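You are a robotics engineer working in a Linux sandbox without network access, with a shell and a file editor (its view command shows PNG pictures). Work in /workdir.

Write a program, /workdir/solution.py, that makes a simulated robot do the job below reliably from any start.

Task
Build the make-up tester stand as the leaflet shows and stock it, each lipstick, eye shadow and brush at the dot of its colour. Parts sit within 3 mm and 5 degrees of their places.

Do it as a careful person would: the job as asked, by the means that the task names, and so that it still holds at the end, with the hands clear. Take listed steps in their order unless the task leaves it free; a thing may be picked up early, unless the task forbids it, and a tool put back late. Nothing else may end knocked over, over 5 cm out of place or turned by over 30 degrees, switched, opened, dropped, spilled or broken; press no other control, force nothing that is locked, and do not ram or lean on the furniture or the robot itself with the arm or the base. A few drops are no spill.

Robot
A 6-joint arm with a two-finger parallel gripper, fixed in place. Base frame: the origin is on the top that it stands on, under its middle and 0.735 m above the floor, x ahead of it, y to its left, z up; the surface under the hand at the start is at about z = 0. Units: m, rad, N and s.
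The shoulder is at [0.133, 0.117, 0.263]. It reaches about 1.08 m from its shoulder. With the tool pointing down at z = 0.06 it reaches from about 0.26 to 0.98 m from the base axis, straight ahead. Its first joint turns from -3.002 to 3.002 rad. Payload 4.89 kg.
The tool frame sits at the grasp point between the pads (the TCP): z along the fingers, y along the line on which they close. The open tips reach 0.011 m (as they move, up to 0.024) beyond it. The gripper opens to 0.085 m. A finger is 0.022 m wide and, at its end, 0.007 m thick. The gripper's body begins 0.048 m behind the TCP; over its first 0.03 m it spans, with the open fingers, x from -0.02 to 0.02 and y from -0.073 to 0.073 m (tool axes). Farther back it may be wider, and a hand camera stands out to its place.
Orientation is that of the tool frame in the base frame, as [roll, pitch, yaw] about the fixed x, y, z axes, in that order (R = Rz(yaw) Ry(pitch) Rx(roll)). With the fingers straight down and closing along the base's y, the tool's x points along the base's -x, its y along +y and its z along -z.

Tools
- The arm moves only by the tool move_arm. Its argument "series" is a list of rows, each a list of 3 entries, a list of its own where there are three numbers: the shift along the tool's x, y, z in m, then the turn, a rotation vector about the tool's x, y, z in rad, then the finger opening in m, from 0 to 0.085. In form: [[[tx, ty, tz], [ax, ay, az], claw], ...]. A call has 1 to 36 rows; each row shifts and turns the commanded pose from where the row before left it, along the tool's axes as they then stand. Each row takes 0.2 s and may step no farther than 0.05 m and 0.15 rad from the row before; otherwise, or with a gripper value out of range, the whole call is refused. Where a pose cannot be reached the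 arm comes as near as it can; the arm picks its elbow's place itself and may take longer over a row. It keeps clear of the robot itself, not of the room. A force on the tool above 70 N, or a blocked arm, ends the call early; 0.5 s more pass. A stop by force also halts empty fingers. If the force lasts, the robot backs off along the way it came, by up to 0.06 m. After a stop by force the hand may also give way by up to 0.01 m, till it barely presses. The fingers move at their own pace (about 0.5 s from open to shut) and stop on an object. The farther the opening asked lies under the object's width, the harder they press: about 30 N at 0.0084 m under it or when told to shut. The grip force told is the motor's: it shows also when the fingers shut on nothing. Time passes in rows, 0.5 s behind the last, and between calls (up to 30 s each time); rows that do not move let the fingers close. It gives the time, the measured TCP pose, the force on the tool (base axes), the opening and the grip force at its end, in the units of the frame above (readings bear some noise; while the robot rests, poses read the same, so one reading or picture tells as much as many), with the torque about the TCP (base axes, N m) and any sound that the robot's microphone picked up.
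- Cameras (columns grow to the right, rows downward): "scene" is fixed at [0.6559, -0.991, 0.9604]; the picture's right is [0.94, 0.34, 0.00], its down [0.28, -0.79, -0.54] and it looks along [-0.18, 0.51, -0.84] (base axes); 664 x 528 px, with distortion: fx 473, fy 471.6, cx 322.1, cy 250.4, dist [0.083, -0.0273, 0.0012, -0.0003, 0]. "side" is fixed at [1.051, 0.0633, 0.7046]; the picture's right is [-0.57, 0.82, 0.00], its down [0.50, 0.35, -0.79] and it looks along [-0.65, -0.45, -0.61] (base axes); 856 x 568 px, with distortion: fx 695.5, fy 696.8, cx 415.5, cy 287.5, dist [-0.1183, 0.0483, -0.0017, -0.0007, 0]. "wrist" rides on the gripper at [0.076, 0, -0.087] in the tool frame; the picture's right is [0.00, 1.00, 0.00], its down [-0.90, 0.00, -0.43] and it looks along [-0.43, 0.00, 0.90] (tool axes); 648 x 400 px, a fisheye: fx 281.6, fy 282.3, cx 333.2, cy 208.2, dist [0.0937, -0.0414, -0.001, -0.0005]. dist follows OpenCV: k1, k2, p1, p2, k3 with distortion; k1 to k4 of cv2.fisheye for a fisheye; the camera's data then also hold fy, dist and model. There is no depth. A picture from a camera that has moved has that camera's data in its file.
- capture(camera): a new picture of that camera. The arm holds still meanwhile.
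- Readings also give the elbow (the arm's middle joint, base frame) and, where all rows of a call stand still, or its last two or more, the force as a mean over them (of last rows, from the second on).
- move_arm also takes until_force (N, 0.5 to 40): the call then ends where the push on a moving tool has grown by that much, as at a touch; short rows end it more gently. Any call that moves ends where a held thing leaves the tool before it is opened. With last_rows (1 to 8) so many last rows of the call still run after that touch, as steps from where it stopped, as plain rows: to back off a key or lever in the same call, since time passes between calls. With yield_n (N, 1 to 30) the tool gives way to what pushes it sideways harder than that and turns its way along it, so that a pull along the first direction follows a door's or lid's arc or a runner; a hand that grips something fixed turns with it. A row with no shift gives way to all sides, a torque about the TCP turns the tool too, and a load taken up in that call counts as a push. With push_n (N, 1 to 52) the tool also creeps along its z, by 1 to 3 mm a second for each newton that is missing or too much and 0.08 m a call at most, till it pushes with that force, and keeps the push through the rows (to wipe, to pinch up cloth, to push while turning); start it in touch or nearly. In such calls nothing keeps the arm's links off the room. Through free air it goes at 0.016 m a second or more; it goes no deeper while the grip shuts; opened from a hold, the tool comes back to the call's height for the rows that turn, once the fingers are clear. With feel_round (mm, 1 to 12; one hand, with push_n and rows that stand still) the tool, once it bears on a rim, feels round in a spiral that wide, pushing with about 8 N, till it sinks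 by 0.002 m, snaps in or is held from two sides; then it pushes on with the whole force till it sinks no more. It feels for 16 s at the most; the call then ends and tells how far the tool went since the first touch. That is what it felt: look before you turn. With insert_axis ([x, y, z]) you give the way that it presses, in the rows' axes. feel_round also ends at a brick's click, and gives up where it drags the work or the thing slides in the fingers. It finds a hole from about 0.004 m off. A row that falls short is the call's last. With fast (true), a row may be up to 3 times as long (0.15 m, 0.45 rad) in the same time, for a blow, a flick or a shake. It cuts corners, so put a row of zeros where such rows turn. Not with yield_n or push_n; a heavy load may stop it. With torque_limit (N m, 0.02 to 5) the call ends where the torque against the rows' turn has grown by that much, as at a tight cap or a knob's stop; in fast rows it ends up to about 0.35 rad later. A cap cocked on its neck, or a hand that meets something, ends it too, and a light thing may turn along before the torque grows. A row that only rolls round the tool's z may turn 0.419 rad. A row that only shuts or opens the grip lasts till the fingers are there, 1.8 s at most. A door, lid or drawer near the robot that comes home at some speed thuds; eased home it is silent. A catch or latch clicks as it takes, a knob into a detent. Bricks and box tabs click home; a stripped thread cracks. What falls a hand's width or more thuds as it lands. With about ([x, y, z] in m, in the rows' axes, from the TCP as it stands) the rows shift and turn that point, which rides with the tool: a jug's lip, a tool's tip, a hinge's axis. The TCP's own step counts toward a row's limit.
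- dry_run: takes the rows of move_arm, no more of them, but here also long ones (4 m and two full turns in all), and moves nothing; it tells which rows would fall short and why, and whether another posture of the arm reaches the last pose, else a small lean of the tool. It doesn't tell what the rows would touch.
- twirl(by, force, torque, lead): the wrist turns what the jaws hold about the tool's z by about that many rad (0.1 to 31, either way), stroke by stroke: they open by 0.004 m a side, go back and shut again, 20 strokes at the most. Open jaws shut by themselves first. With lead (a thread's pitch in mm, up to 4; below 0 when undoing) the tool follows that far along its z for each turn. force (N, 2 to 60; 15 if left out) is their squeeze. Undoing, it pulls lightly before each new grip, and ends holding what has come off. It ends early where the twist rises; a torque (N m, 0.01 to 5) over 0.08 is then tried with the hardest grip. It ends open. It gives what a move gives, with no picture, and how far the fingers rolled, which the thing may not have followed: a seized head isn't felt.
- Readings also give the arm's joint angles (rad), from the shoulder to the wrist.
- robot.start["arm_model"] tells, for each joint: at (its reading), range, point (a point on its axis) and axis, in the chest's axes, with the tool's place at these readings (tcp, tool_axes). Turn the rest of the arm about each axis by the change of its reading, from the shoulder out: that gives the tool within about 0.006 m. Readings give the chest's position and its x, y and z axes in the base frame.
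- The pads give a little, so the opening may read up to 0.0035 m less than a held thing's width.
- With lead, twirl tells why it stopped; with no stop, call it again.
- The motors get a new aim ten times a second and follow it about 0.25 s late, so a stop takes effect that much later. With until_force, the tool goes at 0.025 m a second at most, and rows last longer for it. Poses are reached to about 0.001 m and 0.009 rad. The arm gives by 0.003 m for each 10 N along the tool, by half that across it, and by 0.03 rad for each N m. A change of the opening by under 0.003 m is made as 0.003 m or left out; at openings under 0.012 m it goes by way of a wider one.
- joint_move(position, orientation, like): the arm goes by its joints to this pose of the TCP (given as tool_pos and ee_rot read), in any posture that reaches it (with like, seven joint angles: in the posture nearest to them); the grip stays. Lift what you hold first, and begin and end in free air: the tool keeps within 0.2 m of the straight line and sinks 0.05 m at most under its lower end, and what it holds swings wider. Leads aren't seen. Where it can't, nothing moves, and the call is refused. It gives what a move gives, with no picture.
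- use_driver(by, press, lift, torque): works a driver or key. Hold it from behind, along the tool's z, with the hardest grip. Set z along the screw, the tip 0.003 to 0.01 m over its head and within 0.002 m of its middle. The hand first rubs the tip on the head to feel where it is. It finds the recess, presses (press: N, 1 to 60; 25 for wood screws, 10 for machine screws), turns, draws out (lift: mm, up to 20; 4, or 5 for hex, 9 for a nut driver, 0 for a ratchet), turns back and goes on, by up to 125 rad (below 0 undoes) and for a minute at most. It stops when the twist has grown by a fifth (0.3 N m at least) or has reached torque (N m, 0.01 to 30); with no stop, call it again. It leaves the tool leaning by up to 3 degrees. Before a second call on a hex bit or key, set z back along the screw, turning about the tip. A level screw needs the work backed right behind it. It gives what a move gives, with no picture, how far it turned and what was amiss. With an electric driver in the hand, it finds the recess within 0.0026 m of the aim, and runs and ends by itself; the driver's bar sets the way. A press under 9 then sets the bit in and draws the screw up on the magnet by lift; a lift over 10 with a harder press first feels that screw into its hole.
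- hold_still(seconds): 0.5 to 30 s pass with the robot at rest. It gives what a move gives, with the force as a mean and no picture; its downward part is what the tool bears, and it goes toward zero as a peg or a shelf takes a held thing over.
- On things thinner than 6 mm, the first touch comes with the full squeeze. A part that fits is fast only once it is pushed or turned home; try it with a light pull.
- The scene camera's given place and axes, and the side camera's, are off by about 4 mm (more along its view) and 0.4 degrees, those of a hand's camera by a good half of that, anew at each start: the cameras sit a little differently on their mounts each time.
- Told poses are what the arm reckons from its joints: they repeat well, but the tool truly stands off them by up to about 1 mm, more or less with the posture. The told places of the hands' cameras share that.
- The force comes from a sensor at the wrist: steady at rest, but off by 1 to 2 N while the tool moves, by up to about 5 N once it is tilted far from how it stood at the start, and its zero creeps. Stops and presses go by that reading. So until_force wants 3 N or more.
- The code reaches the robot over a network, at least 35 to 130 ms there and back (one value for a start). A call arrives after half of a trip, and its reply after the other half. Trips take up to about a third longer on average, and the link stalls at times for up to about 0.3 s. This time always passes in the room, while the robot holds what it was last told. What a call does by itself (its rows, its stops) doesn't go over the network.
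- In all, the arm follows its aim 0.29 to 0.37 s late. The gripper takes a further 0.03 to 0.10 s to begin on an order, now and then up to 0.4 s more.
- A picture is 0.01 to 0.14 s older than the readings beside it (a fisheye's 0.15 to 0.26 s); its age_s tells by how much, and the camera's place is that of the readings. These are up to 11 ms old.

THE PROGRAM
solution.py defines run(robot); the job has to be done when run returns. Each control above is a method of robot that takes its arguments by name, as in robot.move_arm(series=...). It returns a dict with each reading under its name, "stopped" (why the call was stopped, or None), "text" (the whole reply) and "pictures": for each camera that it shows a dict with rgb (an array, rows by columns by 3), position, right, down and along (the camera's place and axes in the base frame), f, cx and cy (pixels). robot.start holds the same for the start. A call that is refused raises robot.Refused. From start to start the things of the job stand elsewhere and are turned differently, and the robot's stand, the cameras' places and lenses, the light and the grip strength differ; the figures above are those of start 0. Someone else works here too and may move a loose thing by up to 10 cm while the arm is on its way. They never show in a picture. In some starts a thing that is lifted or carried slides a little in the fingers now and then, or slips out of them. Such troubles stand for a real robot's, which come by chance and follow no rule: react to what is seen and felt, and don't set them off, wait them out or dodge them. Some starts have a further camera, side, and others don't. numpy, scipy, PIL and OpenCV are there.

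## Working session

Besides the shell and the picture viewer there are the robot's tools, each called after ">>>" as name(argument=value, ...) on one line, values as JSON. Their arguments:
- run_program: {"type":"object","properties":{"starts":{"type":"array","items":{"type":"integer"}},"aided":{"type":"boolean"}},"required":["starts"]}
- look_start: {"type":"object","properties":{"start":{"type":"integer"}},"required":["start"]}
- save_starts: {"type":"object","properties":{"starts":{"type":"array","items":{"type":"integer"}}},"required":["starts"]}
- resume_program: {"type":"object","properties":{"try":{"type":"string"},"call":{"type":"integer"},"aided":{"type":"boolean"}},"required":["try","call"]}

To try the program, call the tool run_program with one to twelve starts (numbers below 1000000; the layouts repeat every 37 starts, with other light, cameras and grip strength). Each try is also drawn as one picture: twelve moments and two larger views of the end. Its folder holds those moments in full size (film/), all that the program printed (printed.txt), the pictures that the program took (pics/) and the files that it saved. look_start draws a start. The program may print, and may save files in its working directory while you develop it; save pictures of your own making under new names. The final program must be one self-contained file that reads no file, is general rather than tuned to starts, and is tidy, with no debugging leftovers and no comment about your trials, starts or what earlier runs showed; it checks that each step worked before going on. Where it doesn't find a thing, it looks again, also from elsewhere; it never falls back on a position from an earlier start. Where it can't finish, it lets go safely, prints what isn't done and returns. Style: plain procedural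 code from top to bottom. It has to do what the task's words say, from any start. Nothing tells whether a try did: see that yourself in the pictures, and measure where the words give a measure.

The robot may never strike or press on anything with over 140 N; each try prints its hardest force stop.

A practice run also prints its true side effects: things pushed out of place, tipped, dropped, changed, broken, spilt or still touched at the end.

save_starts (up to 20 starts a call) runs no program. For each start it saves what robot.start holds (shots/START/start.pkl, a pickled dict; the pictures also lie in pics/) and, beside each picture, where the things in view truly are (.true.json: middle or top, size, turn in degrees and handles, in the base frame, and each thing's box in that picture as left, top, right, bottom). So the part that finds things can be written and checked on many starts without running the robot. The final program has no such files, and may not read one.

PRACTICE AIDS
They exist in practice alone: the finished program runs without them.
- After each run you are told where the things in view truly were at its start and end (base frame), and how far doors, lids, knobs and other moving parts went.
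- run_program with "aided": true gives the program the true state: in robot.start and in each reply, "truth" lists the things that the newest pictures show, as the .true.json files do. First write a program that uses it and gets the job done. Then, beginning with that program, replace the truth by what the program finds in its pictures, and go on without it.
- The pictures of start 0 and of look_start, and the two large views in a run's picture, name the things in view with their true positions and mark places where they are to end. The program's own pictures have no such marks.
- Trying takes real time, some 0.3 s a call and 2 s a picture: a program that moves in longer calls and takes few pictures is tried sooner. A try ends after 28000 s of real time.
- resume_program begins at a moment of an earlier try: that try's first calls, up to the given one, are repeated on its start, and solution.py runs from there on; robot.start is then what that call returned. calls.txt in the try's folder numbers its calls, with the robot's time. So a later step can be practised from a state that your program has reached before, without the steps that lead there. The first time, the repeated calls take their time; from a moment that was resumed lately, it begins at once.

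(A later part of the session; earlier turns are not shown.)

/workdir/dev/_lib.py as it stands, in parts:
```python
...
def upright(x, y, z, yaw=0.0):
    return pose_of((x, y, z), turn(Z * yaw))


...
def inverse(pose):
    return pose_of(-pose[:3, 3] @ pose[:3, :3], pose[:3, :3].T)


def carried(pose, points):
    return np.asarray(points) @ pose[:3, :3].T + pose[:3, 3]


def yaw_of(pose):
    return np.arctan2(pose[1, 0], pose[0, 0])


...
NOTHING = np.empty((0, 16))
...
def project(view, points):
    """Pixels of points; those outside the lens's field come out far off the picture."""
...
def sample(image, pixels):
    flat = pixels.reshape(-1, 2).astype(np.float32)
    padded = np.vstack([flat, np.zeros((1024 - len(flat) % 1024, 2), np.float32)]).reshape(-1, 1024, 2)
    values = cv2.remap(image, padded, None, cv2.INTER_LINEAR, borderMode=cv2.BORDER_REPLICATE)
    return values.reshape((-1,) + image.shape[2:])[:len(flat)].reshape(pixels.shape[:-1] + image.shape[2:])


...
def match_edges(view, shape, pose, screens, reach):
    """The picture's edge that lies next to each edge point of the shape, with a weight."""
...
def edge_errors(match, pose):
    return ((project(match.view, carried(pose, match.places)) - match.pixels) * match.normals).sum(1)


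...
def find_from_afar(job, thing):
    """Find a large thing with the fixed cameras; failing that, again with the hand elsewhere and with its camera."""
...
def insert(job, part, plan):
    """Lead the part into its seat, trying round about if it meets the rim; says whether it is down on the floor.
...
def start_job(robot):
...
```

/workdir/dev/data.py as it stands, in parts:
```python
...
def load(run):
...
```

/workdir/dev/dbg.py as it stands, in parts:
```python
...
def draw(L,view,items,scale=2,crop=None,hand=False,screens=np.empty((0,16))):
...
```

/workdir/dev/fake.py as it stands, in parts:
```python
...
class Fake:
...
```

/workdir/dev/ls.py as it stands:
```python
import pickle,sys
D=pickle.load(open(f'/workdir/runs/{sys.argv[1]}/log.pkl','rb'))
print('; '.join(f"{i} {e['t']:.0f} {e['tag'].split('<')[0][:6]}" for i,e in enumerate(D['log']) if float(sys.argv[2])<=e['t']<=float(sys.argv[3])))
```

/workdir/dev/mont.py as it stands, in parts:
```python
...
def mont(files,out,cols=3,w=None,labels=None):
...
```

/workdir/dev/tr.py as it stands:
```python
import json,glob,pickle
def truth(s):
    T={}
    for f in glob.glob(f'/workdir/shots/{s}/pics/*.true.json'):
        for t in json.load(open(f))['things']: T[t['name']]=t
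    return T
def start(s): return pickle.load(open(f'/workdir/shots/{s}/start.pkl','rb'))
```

View /workdir/v/a.png

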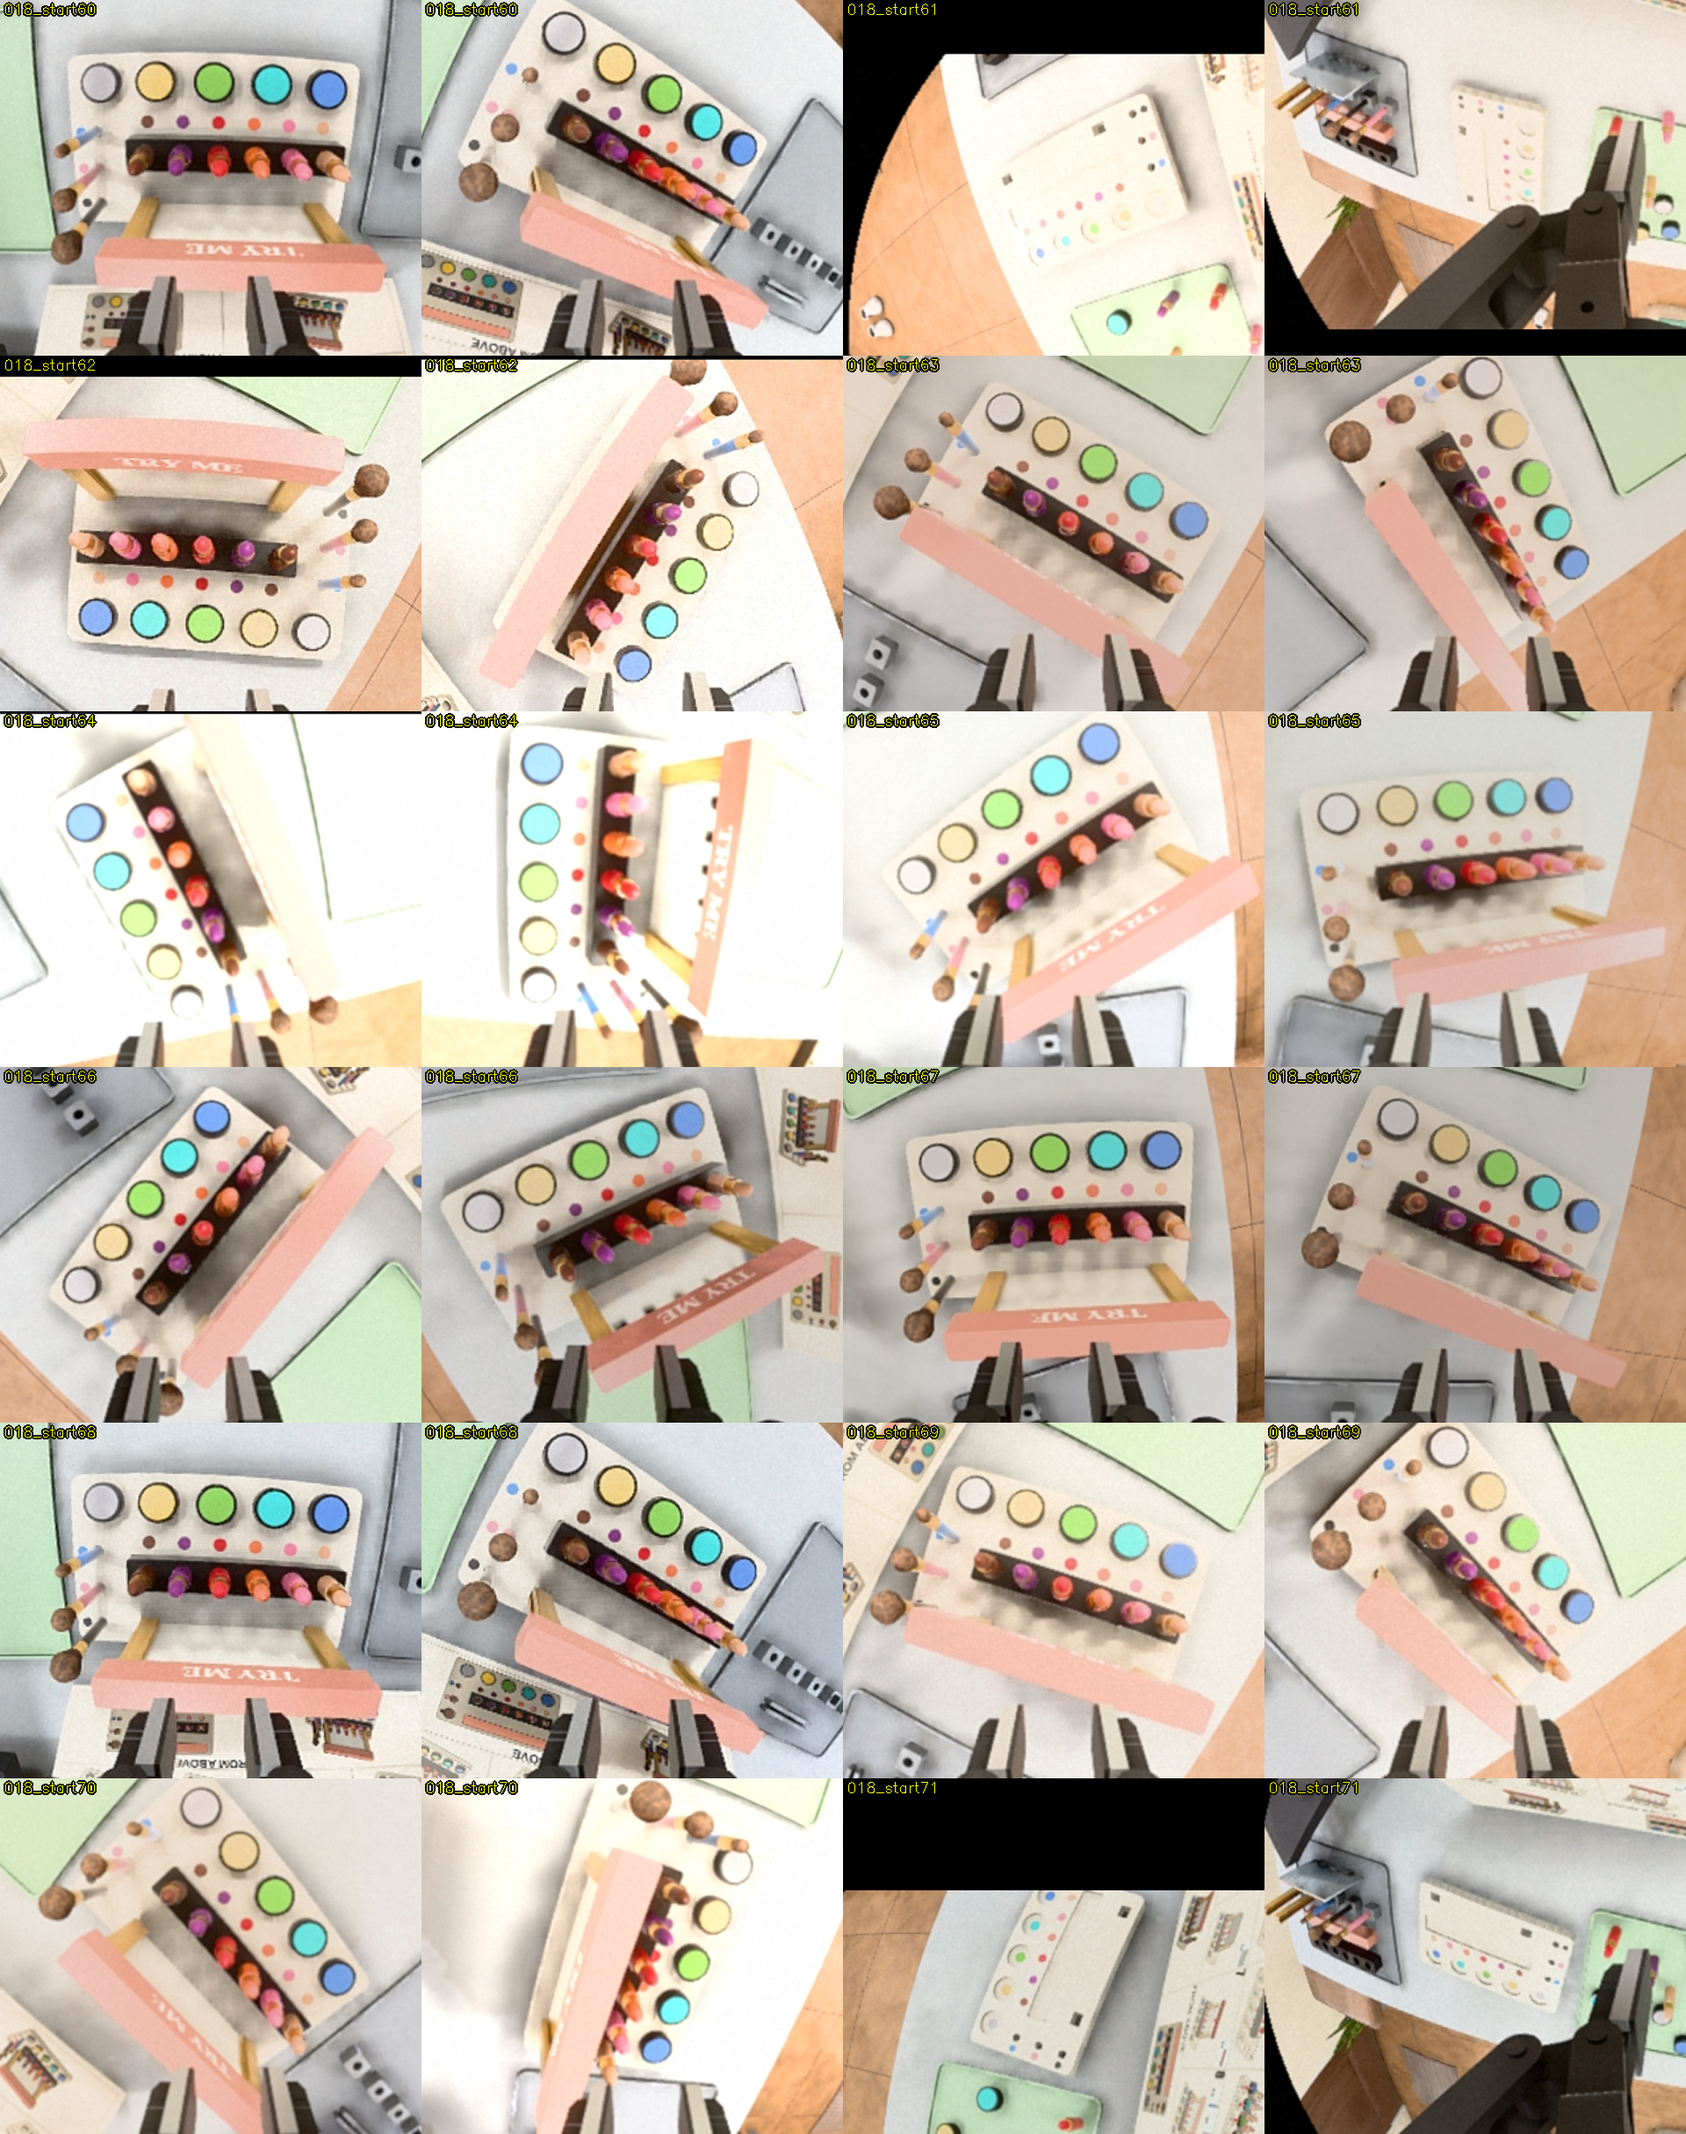

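```bash
cd /workdir; cp -r src /tmp/src_018; grep -nE "=====|DROP|STOPPED|SHORT|visit" runs/018_start61/notes.txt | tail -50 | cut -c1-220; cat runs/018_start61/printed.txt | tail
```

```text
277: 309.0 visit [0.3505, -0.1483, 0.0]
286: 320.3 visit [0.753, 0.0949, 0.0]
295: 333.3 visit [0.5365, 0.2199, 0.0]
302: 348.1 visit [0.5665, 0.0404, 0.0]
308: 361.6 visit [0.6011, 0.3971, 0.0]
310: 374.6 visit [0.753, 0.0949, 0.0]
320: 384.9 visit [0.5365, 0.2199, 0.0]
328: 399.8 visit [0.32, 0.0949, 0.0]
329: 412.9 visit [0.32, -0.1551, 0.0]
337: 424.8 visit [0.5365, -0.2801, 0.0]
338: 437.0 visit [0.753, -0.1551, 0.0]
341: 447.4 visit [0.993, 0.1182, 0.0]
345: 459.8 visit [0.8187, 0.3582, 0.0]
349: 470.6 visit [0.2544, 0.3582, 0.0]
354: 486.8 visit [0.08, 0.1182, 0.0]
355: 503.9 STOPPED stopped in row 9: the force on the tool passed its limit at 149 N (the readings are from after the stop); the commanded pose is now the measured one
356: 504.5 STOPPED stopped in row 1: the force on the tool passed its limit at 90 N (the readings are from after the stop); the commanded pose is now the measured one
357: 507.7 STOPPED stopped in row 13: the force on the tool passed its limit at 90 N (the readings are from after the stop); the commanded pose is now the measured one
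358: 512.5 STOPPED stopped in row 19: the force on the tool passed its limit at 87 N (the readings are from after the stop); the commanded pose is now the measured one
359: 518.3 STOPPED stopped in row 24: the force on the tool passed its limit at 90 N (the readings are from after the stop); the commanded pose is now the measured one
360: 518.3 visit [0.08, -0.1785, 0.0]
361: 532.7 SHORT (np.float64(0.007983374193049843), np.float64(0.013233748897428472)) [-1.388, -0.695, 0.0, 2.559, 1.817, 1.866, -1.374] t: 532.7 tool_pos: [0.1577, -0.1773, 0.2403] ee_rot: [-3.13, -0.299, 3.131] wrist_f
366: 542.2 visit [0.2544, -0.4185, 0.0]
371: 553.3 ===== purple lipstick
386: 592.7 ===== brown lipstick
401: 630.3 ===== red lipstick
402: 630.3 visit [0.5661, 0.04, 0.0]
407: 643.0 visit [0.3505, -0.1483, 0.0]
416: 654.3 visit [0.753, 0.0946, 0.0]
426: 667.6 visit [0.5365, 0.2196, 0.0]
430: 682.4 visit [0.5663, 0.0401, 0.0]
435: 695.8 visit [0.3505, -0.1431, 0.0]
442: 707.1 visit [0.753, 0.0946, 0.0]
450: 720.1 visit [0.5365, 0.2196, 0.0]
455: 734.8 visit [0.32, 0.0946, 0.0]
456: 748.0 visit [0.5365, -0.2804, 0.0]
457: 760.8 visit [0.753, -0.1554, 0.0]
458: 776.0 visit [0.993, 0.1179, 0.0]
462: 786.7 visit [0.8186, 0.3579, 0.0]
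466: 797.5 visit [0.5365, 0.4496, 0.0]
467: 809.6 visit [0.2544, 0.3579, 0.0]
468: 824.1 visit [0.08, 0.1179, 0.0]
469: 840.8 STOPPED stopped in row 8: the force on the tool passed its limit at 70 N (the readings are from after the stop); the commanded pose is now the measured one
470: 842.5 STOPPED stopped in row 6: the force on the tool passed its limit at 90 N (the readings are from after the stop); the commanded pose is now the measured one
471: 846.2 STOPPED stopped in row 16: the force on the tool passed its limit at 105 N (the readings are from after the stop); the commanded pose is now the measured one
472: 850.6 STOPPED stopped in row 20: the force on the tool passed its limit at 88 N (the readings are from after the stop); the commanded pose is now the measured one
473: 855.9 STOPPED stopped in row 24: the force on the tool passed its limit at 88 N (the readings are from after the stop); the commanded pose is now the measured one
474: 855.9 visit [0.08, -0.1787, 0.0]
475: 870.3 SHORT (np.float64(0.011508158693305676), np.float64(0.019798846704334197)) [-1.389, -0.703, 0.0, 2.552, 1.81, 1.864, -1.374] t: 870.3 tool_pos: [0.1581, -0.1784, 0.2441] ee_rot: [-3.123, -0.295, 3.129] wrist_f
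480: 879.7 visit [0.2544, -0.4187, 0.0]
Stopped: a step of the leaflet could not be finished
Not done: red lipstick, blue eye shadow, teal eye shadow, green eye shadow, yellow eye shadow, grey eye shadow, left post, right post, mirror, header, eye brush, blush brush, bronzer brush
```

```bash
cd /workdir; sed -n 268,290p runs/018_start61/notes.txt | cut -c1-200; echo; grep -nE "header" runs/018_start64/notes.txt | tail -32 | head -24 | cut -c1-200; ls runs/018_start61 runs/018_start61/film | head -40; cat dev/show.py dev/mont.py dev/dbg.py
```

```text
 295.0 STOPPED stopped in row 9: the held thing left the tool; the commanded pose is now the measured one
 295.0 DROP red lipstick [0.5607, 0.0373, 0.0955]
 296.3 visit [0.5665, 0.0402, 0.0]
 309.0 confirm purple lipstick [-0.3724, -0.2564, -1.2687] 0.5557 0.7289 0.7289
 309.0 confirm teal eye shadow [-0.6271, -0.0835, -0.2135] 0.586 0.601 0.4911
 309.0 sight red lipstick [0.5921, 0.0636, 0.0372] 0.9987 0.1235 0.1308 0.3931 0.3931
 309.0 sight red lipstick [0.6144, 0.074, 0.0121] -0.0266 0.2185 0.0763 0.4319 0.4319
 309.0 sight red lipstick [0.619, 0.0753, 0.0127] 0.0621 0.1556 0.0904 0.8949 0.8949
 309.0 sight red lipstick [0.619, 0.0753, 0.0127] 0.0621 0.1542 0.0904 0.8969 0.8969
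 309.0 visit [0.3505, -0.1483, 0.0]
 320.3 confirm left post [-0.6614, 1.0844, 0.2755] 0.5307 0.835 0.5481
 320.3 confirm right post [-0.7737, 0.2127, -0.3737] 0.6095 0.6699 0.372
 320.3 confirm mirror [2.2734, -0.8614, -0.7463] 0.3 0.6236 0.4462
 320.3 confirm header [-0.5973, 0.1427, 1.0224] 0.7414 0.7639 0.71
 320.3 confirm eye brush [0.1126, 0.0878, 1.2888] 0.6611 0.7453 0.5676
 320.3 confirm blush brush [0.4168, -0.3706, 1.1149] 0.6036 0.808 0.6633
 320.3 confirm bronzer brush [0.2896, -0.7159, 1.1587] 0.6657 0.6069 0.488
 320.3 sight red lipstick [0.611, 0.0727, 0.0113] -0.0003 0.1584 0.1631 0.5262 0.3044
 320.3 visit [0.753, 0.0949, 0.0]
 333.3 confirm purple lipstick [0.3056, 0.1824, 1.0773] 0.5438 0.6711 0.6711
 333.3 confirm blue eye shadow [-0.0955, 0.3278, -0.6591] 0.8208 0.7498 0.7498
 333.3 confirm teal eye shadow [0.6033, 0.3016, 0.3311] 0.6047 0.9173 0.9173
 333.3 confirm green eye shadow [-0.0044, 0.7436, -0.199] 0.8445 0.7511 0.6077

638:1410.3 sight header [0.9128, 0.0428, 0.0123] 0.9999 0.1482 0.4197 0.2343 0.2104
639:1410.3 sight header [0.9249, 0.0546, 0.0123] 0.9999 0.1347 0.4037 0.2843 0.2633
640:1410.3 sight header [0.8656, -0.0081, 0.0099] 0.0131 0.1574 0.3655 0.1841 0.131
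641:1410.3 sight header [0.9185, 0.0427, 0.0084] 0.0163 0.1513 0.4121 0.1839 0.1658
642:1410.3 sight header [0.8656, -0.008, 0.0098] -0.0108 0.1484 0.373 0.2436 0.1773
643:1410.3 sight header [0.9157, 0.0403, 0.0084] -0.0151 0.1458 0.421 0.2324 0.2101
646:1431.6 sight header [0.6744, 0.0011, 0.0393] 1.0 0.1671 0.2678 0.2622 0.0995
647:1431.6 sight header [0.5992, 0.0484, 0.0353] 0.9998 0.1563 0.2907 0.2876 0.1571
649:1443.9 sight header [0.6545, 0.0051, 0.0376] 0.9999 0.2539 0.1268 0.5626 0.1063
650:1443.9 sight header [0.597, -0.032, 0.0157] 0.9986 0.2225 0.2051 0.3969 0.1992
651:1443.9 sight header [0.62, -0.0481, 0.0158] 0.9989 0.2118 0.2144 0.4323 0.209
652:1443.9 sight header [0.6505, -0.069, 0.0166] 0.9995 0.2082 0.2439 0.2832 0.1406
655:1467.7 sight header [0.6079, 0.0346, 0.0365] 0.9999 0.179 0.2086 0.2725 0.1092
656:1467.7 sight header [0.7911, -0.0918, 0.0132] 0.0006 0.1355 0.3476 0.0693 0.0693
657:1467.7 sight header [0.6371, 0.0272, 0.1225] 0.0111 0.1318 0.1975 0.2024 0.0415
659:1481.2 sight header [0.9863, 0.0868, 0.0188] 0.9994 0.1239 0.31 0.1415 0.1415
660:1481.2 sight header [0.9914, 0.1249, 0.0157] 0.9988 0.1233 0.3305 0.2634 0.2634
663:1506.8 sight header [0.3739, 0.6506, 0.0179] 1.0 0.1312 0.2907 0.1386 0.0454
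664:1506.8 sight header [0.3688, 0.655, 0.0137] 0.001 0.1324 0.2617 0.1596 0.0532
665:1506.8 sight header [0.3599, 0.6262, 0.0135] -0.0021 0.1292 0.2742 0.1166 0.0361
669:1566.1 sight header [0.1092, -0.3515, 0.0176] 1.0 0.2524 0.5033 0.2623 0.1887
670:1566.1 sight header [0.0801, -0.3221, 0.0174] 1.0 0.1993 0.4598 0.2574 0.1591
671:1566.1 sight header [0.1038, -0.3516, 0.0137] 0.0026 0.2682 0.5008 0.1899 0.1371
672:1566.1 sight header [0.1017, -0.3493, 0.0135] 0.002 0.2417 0.4987 0.2482 0.1742
runs/018_start61:
calls.txt
film
film.png
log.pkl
notes.txt
pics
printed.txt
solution.py

runs/018_start61/film:
00_0s.png
01_32s.png
02_69s.png
03_111s.png
04_164s.png
05_238s.png
06_330s.png
07_440s.png
08_611s.png
09_683s.png
10_801s.png
11_931s.png
from data import *
# usage: show.py run name idx... : overlays of a thing at its logged (next) pose
run,name=sys.argv[1:3]; job,D,V=load(run); t=[x for x in job.things if x.name==name][0]
ims=[]; sc=float(os.environ.get('SC',1.4)); W=int(os.environ.get('W',560)); N=int(os.environ.get('N',3))
for a in sys.argv[3:]:
    i=int(a); e0=D['log'][i]; e=D['log'][min(i+1,len(D['log'])-1)]; pose=e0['hand']@(e if e['load']==name else e0)['hold'] if e0['load']==name else e['poses'][name]
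    if pose is None: pose=e0['poses'][name]
    ims.append(draw(L,V[i],[(t.shape,pose)] if pose is not None else [(job.base.shape,e0['poses']['base'])],sc,(W,min(W,int(400*sc)))))
cv2.imwrite('/workdir/v/a.png',np.vstack([np.hstack(ims[i:i+N]+[ims[0]*0]*(N-len(ims[i:i+N]))) for i in range(0,len(ims),N)]))
import sys,cv2,numpy as np
def mont(files,out,cols=3,w=None,labels=None):
    ims=[cv2.imread(f) if isinstance(f,str) else f for f in files]
    if w: ims=[cv2.resize(i,(w,int(i.shape[0]*w/i.shape[1])),interpolation=cv2.INTER_AREA if w<i.shape[1] else cv2.INTER_CUBIC) for i in ims]
    H=max(i.shape[0] for i in ims);W=max(i.shape[1] for i in ims)
    rows=(len(ims)+cols-1)//cols
    M=np.zeros((rows*H,cols*W,3),np.uint8)
    for k,i in enumerate(ims):
        if i.ndim==2: i=cv2.cvtColor(i,cv2.COLOR_GRAY2BGR)
        i=i.copy()
        if labels: cv2.putText(i,str(labels[k]),(4,16),0,0.55,(0,0,0),3);cv2.putText(i,str(labels[k]),(4,16),0,0.55,(0,255,255),1)
        M[k//cols*H:k//cols*H+i.shape[0],k%cols*W:k%cols*W+i.shape[1]]=i
    cv2.imwrite(out,M)
if __name__=='__main__':
    mont(sys.argv[4:],sys.argv[1],int(sys.argv[2]),int(sys.argv[3]) or None,[f.split('/')[-1][:-4] for f in sys.argv[4:]])
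import json, glob, os, sys, pickle
import numpy as np, cv2
sys.path.insert(0,'/workdir/dev')
from mont import mont
from tr import truth, start
def lib(*parts):
    src=''.join(open(f).read() for f in sorted(glob.glob('/workdir/src/*.py')) if not parts or os.path.basename(f)[0] in parts)
    g={'__name__':'lib'}; exec(compile(src,'/workdir/dev/_lib.py','exec'),g); open('/workdir/dev/_lib.py','w').write(src); return g
def draw(L,view,items,scale=2,crop=None,hand=False,screens=np.empty((0,16))):
    im=cv2.resize(np.clip(view.image[...,::-1],0,255).astype(np.uint8),None,fx=scale,fy=scale,interpolation=cv2.INTER_CUBIC)
    allp=[]
    for shape,pose in items:
        m=L['match_edges'](view,shape,pose,screens,2); e=L['edge_errors'](m,pose)
        px=L['project'](view,L['carried'](pose,m.places)); allp.append(px)
        for p,ee,w in zip(px,e,m.weights):
            cv2.circle(im,tuple(np.round(((p+.5)*scale-.5)*8).astype(int)),8,(0,255,0) if abs(ee)<0.8 and w>0.3 else (0,0,255),-1,cv2.LINE_AA,3)
    if hand:
        pts=L['block_points'](view.hand,0.003)
        for p in L['project'](view,pts):
            if p[0]>0: im[min(max(int(p[1]*scale),0),im.shape[0]-1),min(int(p[0]*scale),im.shape[1]-1)]=(255,255,0)
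    if crop:
        P=np.vstack(allp); c=(P.min(0)+P.max(0))/2 if len(P) else view.middle
        w,h=crop; x=int(np.clip(c[0]*scale-w/2,0,im.shape[1]-w)); y=int(np.clip(c[1]*scale-h/2,0,im.shape[0]-h)); im=im[y:y+h,x:x+w]
    return im
def pics(run):
    return sorted(glob.glob(f'/workdir/runs/{run}/pics/*_wrist.png'))[1:]
def picture(f):
    p=json.load(open(f[:-4]+'.json')); p['rgb']=cv2.imread(f)[...,::-1].copy(); return p
```

```bash
cd /workdir; awk '/===== inspection/{c++} c==1' runs/018_start64/notes.txt | head -48 | cut -c1-190; python3 dev/ls.py 018_start64 760 900 | head -30
```

```text
 999.6 ===== inspection
1012.8 host base [-0.6721, -0.2303, 0.0012] [-0.0, -0.0, 0.3852] 0.7209 0.3016
1012.8 sits? beige lipstick [0.0417, 0.3756, -0.2989] 0.0846 0.4946 0.365 0.2994
1012.8 host base [0.0002, 0.0209, 0.0021] [0.0, 0.0, 0.0176] 0.7654 0.285
1012.8 host riser [0.7854, -0.9888, -0.0234] [0.0, -0.0, -0.1507] 0.9347 0.4267
1012.8 sits? beige lipstick [-0.0219, -0.7363, 1.3779] 0.1664 0.5068 0.3672 0.3099
1019.8 host base [-0.0794, -1.2274, -0.0012] [0.0, 0.0, -0.189] 0.9495 0.2324
1019.8 host riser [-0.0088, 0.4556, -0.0085] [-0.0, -0.0, 0.1635] 0.8696 0.201
1019.8 sits? beige lipstick [0.0688, -0.3118, 0.1414] 0.0436 0.7231 0.4455 0.3786
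1019.8 sits? pink lipstick [-0.4356, 0.6995, 0.4857] 0.0821 0.4887 0.4734 0.3975
1019.8 sits? orange lipstick [0.3794, 0.0825, 1.2688] 0.2158 0.5861 0.429 0.3607
1019.8 sits? red lipstick [0.131, -0.5369, 0.3576] 0.1766 0.558 0.5051 0.4226
1019.8 sits? purple lipstick [-0.5635, 0.7497, 1.1555] 0.51 0.5141 0.5561 0.468
1019.8 sits? brown lipstick [0.3669, -0.3034, -2.1774] 0.2629 0.499 0.6078 0.4921
1019.8 sits? blue eye shadow [-0.2664, 0.3704, -1.0825] 0.0719 0.6493 0.8796 0.7364
1019.8 sits? teal eye shadow [-0.2551, 0.4701, -0.8289] 0.0192 0.6454 0.9043 0.769
1019.8 sits? green eye shadow [-0.4676, 0.1893, -0.9119] 0.0523 0.6973 0.8981 0.7558
1019.8 sits? yellow eye shadow [0.0499, 0.6764, -1.1617] 0.1624 0.6325 0.8876 0.7431
1019.8 sits? grey eye shadow [0.2263, 0.2917, -1.1958] 0.0428 0.8782 0.7165 0.5401
1019.8 sits? header [0.2909, -0.2952, 1.5295] 0.516 0.3391 0.2787 0.252
1019.8 host base [0.0847, 1.2039, 0.0035] [0.0, -0.0, 0.1663] 0.7178 0.2947
1019.8 host left post [0.2082, -0.0371, -0.0001] [0.3183, 0.6267, 0.1275] 0.5473 0.0969
1019.8 host right post [0.0829, 0.0653, -0.0] [0.0346, 0.4151, 0.1848] 0.6529 0.1181
1019.8 sits? header [0.3557, -0.3003, -0.0625] 0.5967 0.3125 0.3305 0.2996
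1027.5 host base [-0.2691, 0.143, -0.0001] [0.0, 0.0, -0.0108] 0.7247 0.1727
1027.5 host left post [0.0, 0.0, 0.0] [0.0, 0.0, 0.0] 0.0 0.0
1027.5 host right post [0.0, 0.0, 0.0] [0.0, 0.0, 0.0] 0.0 0.0
1027.5 sits? header [-0.6033, -0.3851, 0.4831] 0.3088 0.2453 0.312 0.2914
1035.4 host base [-0.2667, 0.0696, -0.0029] [0.0, 0.0, 0.0534] 0.8774 0.2479
1035.4 host left post [0.002, -0.0414, -0.0] [0.0767, 0.005, 0.0074] 0.2429 0.0238
1035.4 host right post [0.0296, 0.0286, -0.0] [-0.0482, 0.0532, -0.0453] 0.1338 0.0131
1035.4 sits? header [-0.0045, -0.3142, 0.3041] 0.15 0.4436 0.2418 0.2418
1035.4 confirm header [8.412, -6.3095, -0.3673] 0.4343 0.2871 0.2871
1044.5 sight header [0.6258, 0.0887, 0.0361] 1.0 0.2495 0.4845 0.5108 0.3908
1044.5 sight header [0.6577, 0.067, 0.0363] 1.0 0.2427 0.4722 0.5103 0.3535
1044.5 sight header [0.6344, 0.0867, 0.0372] 0.0091 0.241 0.439 0.4938 0.2898
1044.5 sits? eye brush [0.1561, -1.0496, -0.4104] 0.2896 0.6281 0.6493 0.1693
1044.5 sits? blush brush [0.6071, -0.9895, 0.1793] 0.3507 0.621 0.8153 0.2842
1044.5 sits? bronzer brush [0.8062, -1.1076, 0.4207] 0.4383 0.5939 0.4433 0.1424
1044.5 ===== header
1044.5 detour False
1044.5 no plan
1044.5 visit [0.6286, 0.0931, 0.0]
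1085.4 visit [0.8596, 0.16, 0.0]
1096.8 sight header [0.8945, 0.0277, 0.0155] 0.9991 0.1217 0.3842 0.3217 0.2628
1096.8 visit [0.6431, 0.285, 0.0]
1111.4 visit [0.4265, 0.16, 0.0]
1125.1 sight header [0.6239, 0.088, 0.0356] 1.0 0.1556 0.2544 0.2992 0.1237
115 764 aim; 116 768 aim; 117 772 aim; 118 785 put_in; 119 790 side_v; 120 795 view_f; 121 799 view_f; 122 802 view_f; 123 805 view_f; 124 811 side_v; 125 815 come_n; 126 818 come_n; 127 820 come_n; 128 824 side_v; 129 828 come_n; 130 844 aim; 131 846 aim; 132 849 aim; 133 859 put_in; 134 862 side_v; 135 880 side_v; 136 883 come_n
```

```bash
cd /workdir; python3 dev/ls.py 018_start64 999 1046; cat > /tmp/h64.py <<'E'
import sys; sys.path.insert(0,'/workdir/dev')
from data import *
job,D,V=load('018_start64'); t=[x for x in job.things if x.name=='header'][0]
ii=[i for i,e in enumerate(D['log']) if 999.7<e['t']<1036]
pose=D['log'][ii[0]]['poses']['header']
ims=[draw(L,V[i],[(t.shape,pose)],1.5,(640,560)) for i in ii]
mont(ims,'/workdir/v/a.png',3,None,ii)
E
python3 /tmp/h64.py
```

```text
149 1000 side_v; 150 1005 view_f; 151 1009 view_f; 152 1013 view_f; 153 1016 view_f; 154 1020 view_f; 155 1024 view_f; 156 1028 view_f; 157 1030 view_f; 158 1035 view_f; 159 1038 view_f; 160 1041 view_f; 161 1044 view_f
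```

View /workdir/v/a.png

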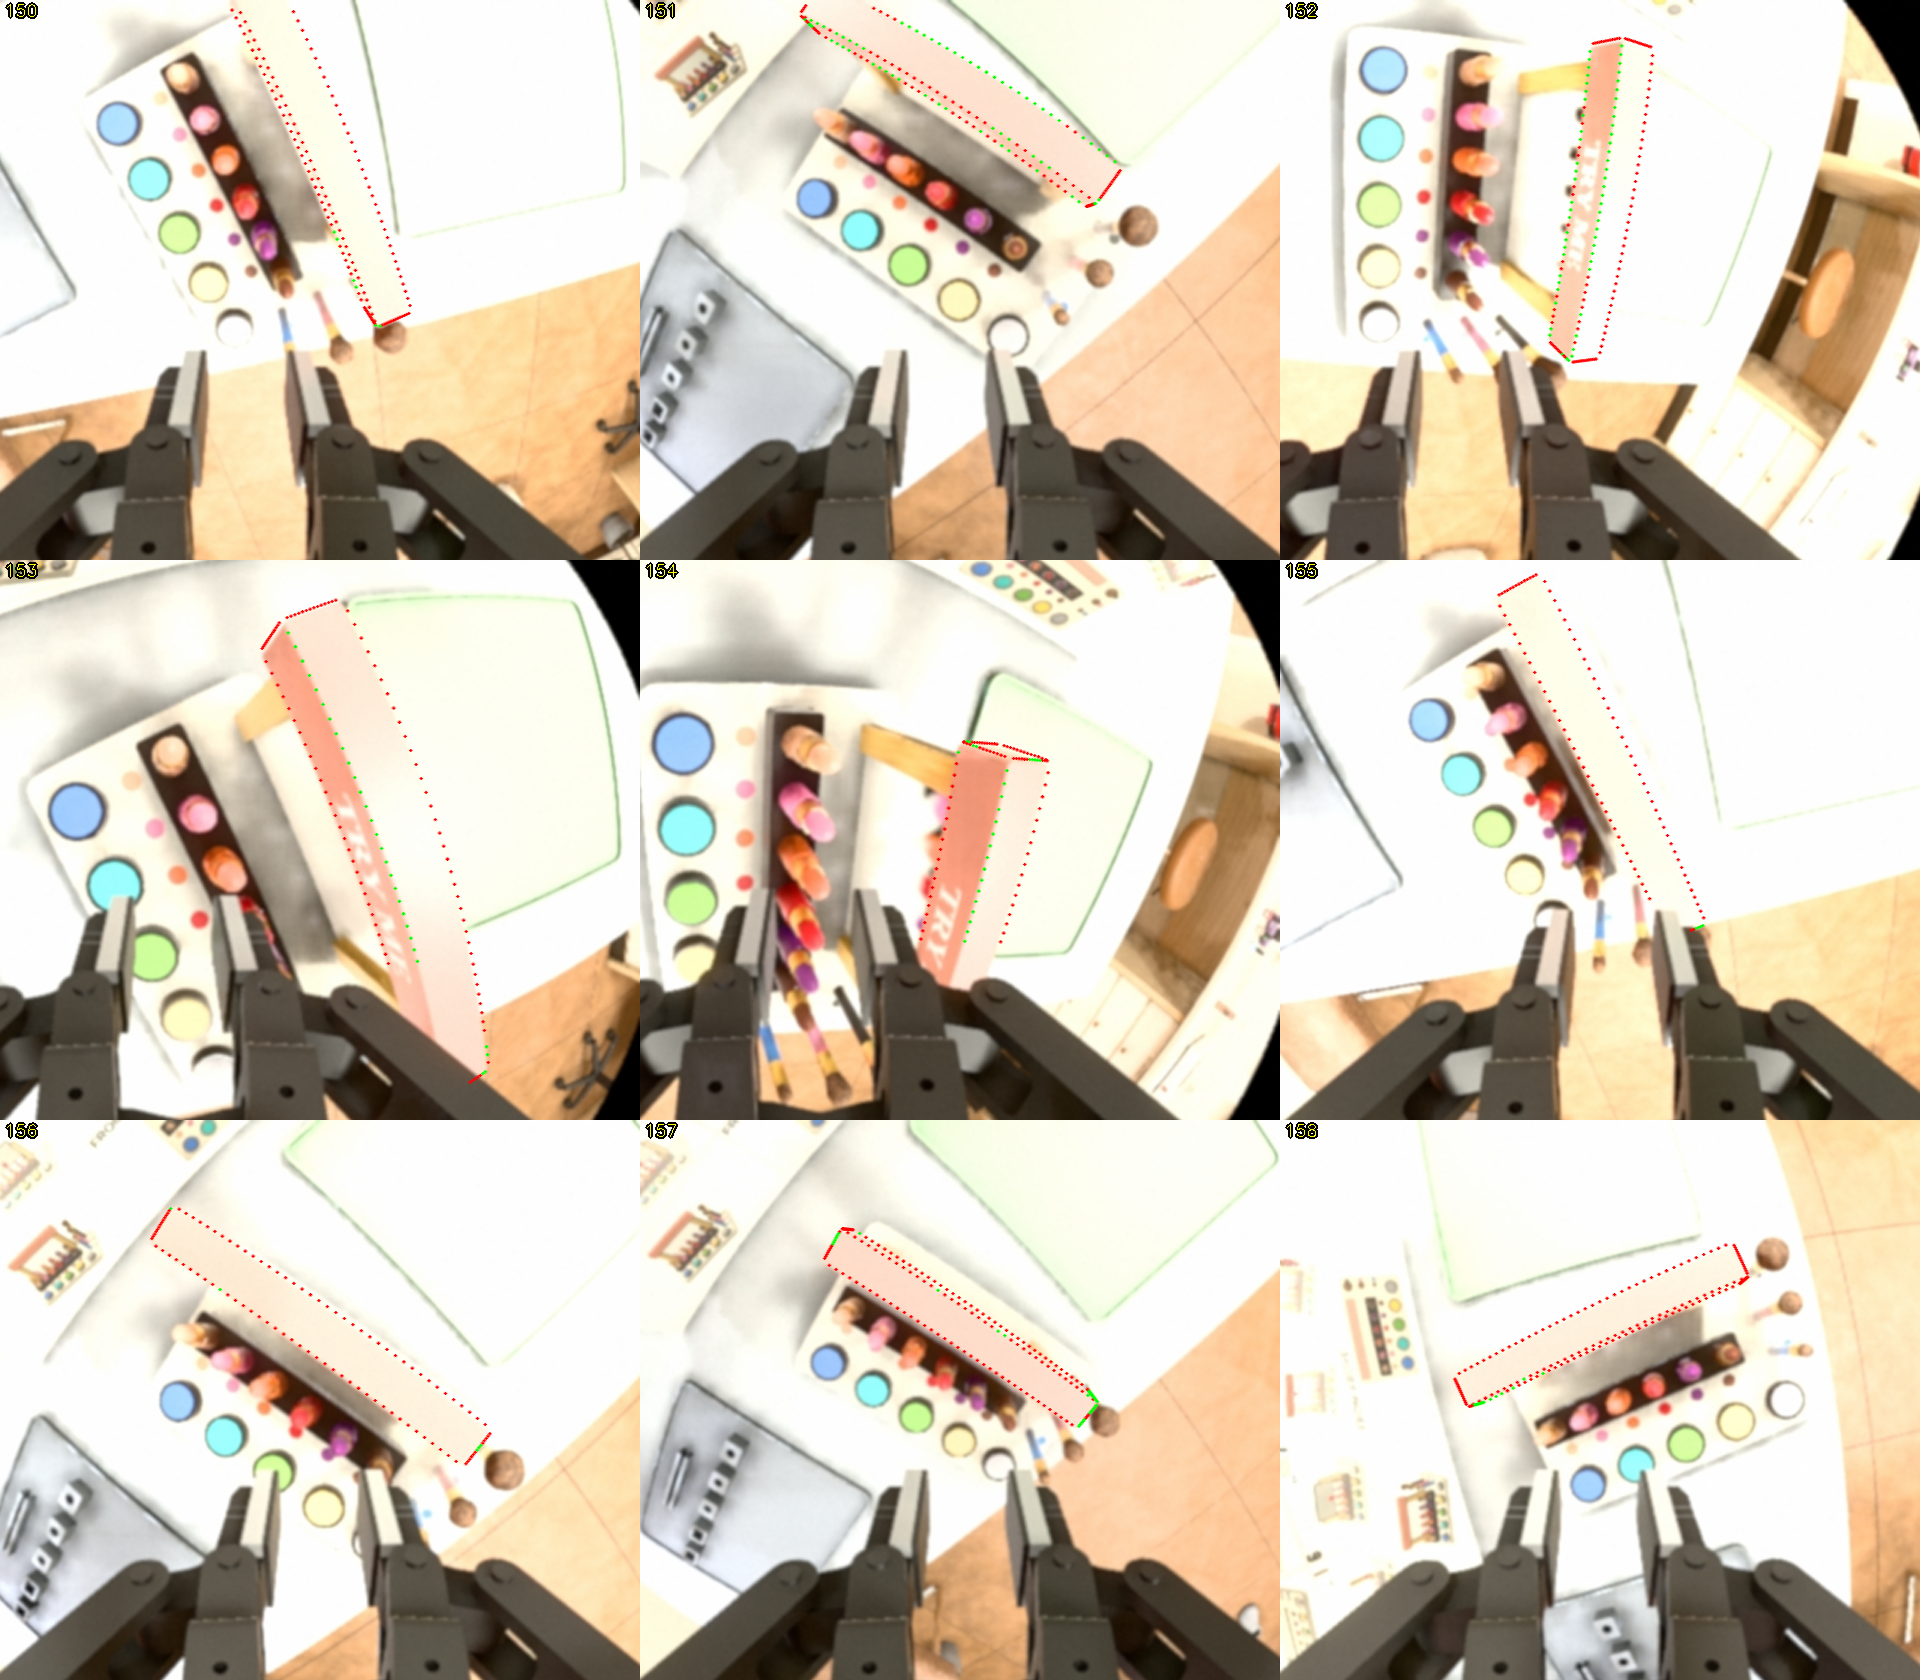

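```bash
cd /workdir; cat > /tmp/h64.py <<'E'
import sys; sys.path.insert(0,'/workdir/dev')
from data import *
job,D,V=load('018_start64'); t=[x for x in job.things if x.name=='header'][0]
ii=[i for i,e in enumerate(D['log']) if 999.7<e['t']<1036]
pose=D['log'][ii[0]]['poses']['header']
for i in ii:
    v=V[i]; m=match_edges(v,t.shape,pose,NOTHING,3); e=edge_errors(m,pose)
    px=project(v,carried(pose,m.places)); c=px.mean(0); out=np.sign(((px-c)*m.normals).sum(1))
    a,b=(sample(v.image,px+m.normals*out[:,None]*s) for s in (-4,4))
    print(i,len(e),'w',np.round(np.percentile(m.weights,[25,50,75]),2),'outward err',np.round(np.percentile(e*out,[10,25,50,75,90]),2),np.median(a,0).round(),np.median(b,0).round())
E
python3 /tmp/h64.py
```

```text
150 138 w [0.   0.12 0.55] outward err [-2.09 -1.45  0.56  1.12  1.55] [254. 252. 233.] [255. 254. 244.]
151 154 w [0.21 0.38 0.58] outward err [-0.89 -0.59  0.17  0.55  0.82] [254. 226. 207.] [255. 240. 220.]
152 171 w [0.   0.97 1.  ] outward err [-0.83 -0.05  0.59  1.01  2.24] [254. 213. 185.] [255. 255. 254.]
153 125 w [0.18 0.74 1.  ] outward err [-1.27 -1.01 -0.05  1.44  1.75] [254. 233. 213.] [255. 252. 234.]
154 107 w [0.36 0.57 1.  ] outward err [-1.49 -0.9   0.75  1.78  2.85] [253. 197. 169.] [255. 254. 234.]
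155 93 w [0.   0.01 0.62] outward err [-1.78 -1.32  0.6   1.4   1.7 ] [255. 255. 237.] [254. 254. 254.]
156 106 w [0.09 0.19 0.36] outward err [-1.69 -1.23  0.12  1.46  1.69] [255. 242. 221.] [252. 245. 228.]
157 171 w [0.07 0.3  0.76] outward err [-2.27 -1.23 -0.35  1.27  2.1 ] [255. 223. 203.] [254. 246. 224.]
158 171 w [0.09 0.2  0.38] outward err [-2.03 -1.28 -0.19  1.1   1.6 ] [255. 241. 222.] [254. 254. 241.]
```

```bash
cd /workdir/dev; cat > /tmp/tb.py <<'E'
import sys; sys.path.insert(0,'/workdir/dev')
from data import *
import os
for s in range(37):
    f=f'/tmp/leaf{s}.pkl'
    if not os.path.exists(f):
        job=start_job(Fake(s,L)); find_from_afar(job,job.leaflet); pickle.dump(job.leaflet.pose,open(f,'wb'))
    p=pickle.load(open(f,'rb')); T=truth(s); fr=inverse(upright(*p[:2,3],0,yaw_of(p)))
    P=carried(fr,np.array([t.get('middle') or t.get('centre') for n,t in T.items() if any(k in n for k in('lipstick','shadow','brush','base'))]))
    b=T['tester stand base']
    print(s,P[:,:2].min(0).round(2),P[:,:2].max(0).round(2),'base',carried(fr,np.array(b.get('middle') or b.get('centre')))[:2].round(2),'robot',carried(fr,np.zeros(3))[:2].round(2),round(np.degrees(yaw_of(p))))
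# hand positions in past runs
for r in sorted(glob.glob('/workdir/runs/01[78]*')):
    s=int(r.split('start')[1])%37; p=pickle.load(open(f'/tmp/leaf{s}.pkl','rb')); fr=inverse(upright(*p[:2,3],0,yaw_of(p)))
    D=pickle.load(open(r+'/log.pkl','rb')); E=[e for e in D['log'] if e['tag'].startswith('view_from')]
    y=np.array([carried(fr@e['hand'],[[0,0,0],[0.076,0,-.087],[0,0,-.3]])[:,1] for e in E])
    print(r[-11:],len(E),y.max(0).round(2),np.percentile(y,90,axis=0).round(2))
E
python3 /tmp/tb.py
```

```text
0 [-0.32 -0.31] [ 0.43 -0.04] base [ 0.03 -0.22] robot [0.49 0.19] 90
1 [-0.32 -0.28] [0.38 0.02] base [-0.01 -0.23] robot [0.43 0.21] 89
2 [-0.23 -0.28] [ 0.47 -0.02] base [ 0.1  -0.17] robot [0.57 0.22] 88
3 [-0.35 -0.28] [ 0.44 -0.05] base [ 0.01 -0.14] robot [-0.44  0.2 ] 45
4 [-0.32 -0.27] [ 0.44 -0.03] base [ 0.01 -0.19] robot [0.51 0.2 ] 90
5 [-0.39 -0.29] [ 0.34 -0.04] base [-0.04 -0.2 ] robot [-0.52  0.2 ] 1
6 [-0.31 -0.28] [ 0.41 -0.06] base [-0.  -0.2] robot [-0.37  0.18] 43
7 [-0.28 -0.26] [ 0.46 -0.08] base [ 0.03 -0.21] robot [0.46 0.2 ] 89
8 [-0.32 -0.3 ] [ 0.45 -0.08] base [ 0.02 -0.13] robot [0.53 0.13] 92
9 [-0.38 -0.28] [ 0.37 -0.05] base [-0.03 -0.22] robot [-0.37  0.21] 48
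10 [-0.29 -0.28] [0.44 0.06] base [ 0.05 -0.15] robot [-0.41  0.2 ] 45
11 [-0.34 -0.29] [ 0.38 -0.04] base [-0.03 -0.19] robot [-0.49  0.18] 42
12 [-0.34 -0.28] [ 0.39 -0.04] base [-0.02 -0.23] robot [0.44 0.18] 92
13 [-0.34 -0.28] [ 0.36 -0.05] base [-0.05 -0.16] robot [-0.48  0.21] 1
14 [-0.35 -0.26] [ 0.4  -0.04] base [ 0.01 -0.16] robot [0.45 0.22] 90
15 [-0.26 -0.26] [ 0.45 -0.02] base [ 0.01 -0.19] robot [-0.43  0.2 ] 0
16 [-0.31 -0.26] [ 0.39 -0.02] base [-0.01 -0.17] robot [0.47 0.2 ] 91
17 [-0.31 -0.29] [ 0.43 -0.05] base [ 0.01 -0.22] robot [-0.36  0.18] 43
18 [-0.35 -0.28] [ 0.42 -0.02] base [ 0.   -0.19] robot [-0.35  0.21] 45
19 [-0.35 -0.28] [ 0.4  -0.02] base [-0.01 -0.23] robot [-0.36  0.21] 45
20 [-0.35 -0.28] [ 0.4  -0.04] base [-0.02 -0.18] robot [-0.38  0.22] 47
21 [-0.32 -0.3 ] [ 0.41 -0.06] base [-0.02 -0.19] robot [-0.42  0.26] 53
22 [-0.33 -0.27] [ 0.41 -0.03] base [-0.  -0.2] robot [0.45 0.2 ] 90
23 [-0.31 -0.28] [ 0.43 -0.04] base [ 0.01 -0.16] robot [0.48 0.19] 92
24 [-0.33 -0.28] [0.39 0.08] base [ 0.01 -0.2 ] robot [-0.37  0.19] 43
25 [-0.43 -0.3 ] [ 0.35 -0.04] base [-0.07 -0.24] robot [0.41 0.21] 87
26 [-0.32 -0.29] [ 0.42 -0.03] base [ 0.   -0.23] robot [0.44 0.2 ] 90
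27 [-0.36 -0.26] [ 0.38 -0.02] base [-0.01 -0.23] robot [-0.49  0.2 ] 45
28 [-0.44 -0.29] [ 0.34 -0.08] base [-0.11 -0.2 ] robot [-0.4   0.23] 49
29 [-0.3  -0.27] [ 0.38 -0.05] base [-0.01 -0.18] robot [-0.46  0.21] 45
30 [-0.32 -0.27] [ 0.39 -0.04] base [ 0.01 -0.22] robot [-0.36  0.2 ] 44
31 [-0.29 -0.34] [ 0.4  -0.06] base [ 0.02 -0.15] robot [0.46 0.2 ] 89
32 [-0.31 -0.27] [ 0.44 -0.06] base [ 0.03 -0.17] robot [0.46 0.2 ] 90
33 [-0.32 -0.27] [ 0.42 -0.02] base [-0.01 -0.14] robot [-0.36  0.21] 45
34 [-0.38 -0.28] [ 0.41 -0.08] base [-0.01 -0.15] robot [-0.34  0.22] 48
35 [-0.34 -0.27] [ 0.42 -0.06] base [-0.01 -0.19] robot [0.46 0.2 ] 91
36 [-0.33 -0.3 ] [ 0.44 -0.06] base [-0.01 -0.22] robot [-0.34  0.22] 48
017_start53 13 [-0.09 -0.05 -0.  ] [-0.1  -0.08 -0.04]
017_start55 24 [0.21 0.28 0.27] [0.16 0.21 0.22]
017_start56 24 [0.24 0.23 0.4 ] [0.16 0.21 0.23]
017_start57 24 [0.15 0.21 0.17] [0.07 0.14 0.07]
017_start58 21 [0.19 0.21 0.27] [0.08 0.12 0.09]
017_start59 18 [-0.04 -0.06  0.05] [-0.11 -0.08 -0.04]
018_start60 16 [-0.08 -0.05  0.  ] [-0.11 -0.07 -0.05]
018_start61 129 [0.36 0.44 0.53] [0.13 0.16 0.09]
018_start62 28 [-0.13 -0.08  0.  ] [-0.15 -0.09 -0.05]
018_start63 16 [-0.08 -0.02  0.05] [-0.12 -0.07 -0.04]
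018_start64 171 [0.34 0.33 0.51] [0.1  0.13 0.11]
018_start65 21 [0.12 0.19 0.14] [0.09 0.1  0.1 ]
018_start66 21 [0.18 0.18 0.26] [0.09 0.08 0.09]
018_start67 27 [0.16 0.22 0.23] [0.11 0.16 0.13]
018_start68 13 [-0.07 -0.03  0.02] [-0.09 -0.06 -0.01]
018_start69 22 [-0.06 -0.   -0.01] [-0.09 -0.06 -0.07]
018_start70 21 [0.21 0.28 0.27] [0.14 0.21 0.14]
018_start71 54 [0.23 0.24 0.31] [0.07 0.08 0.06]
```

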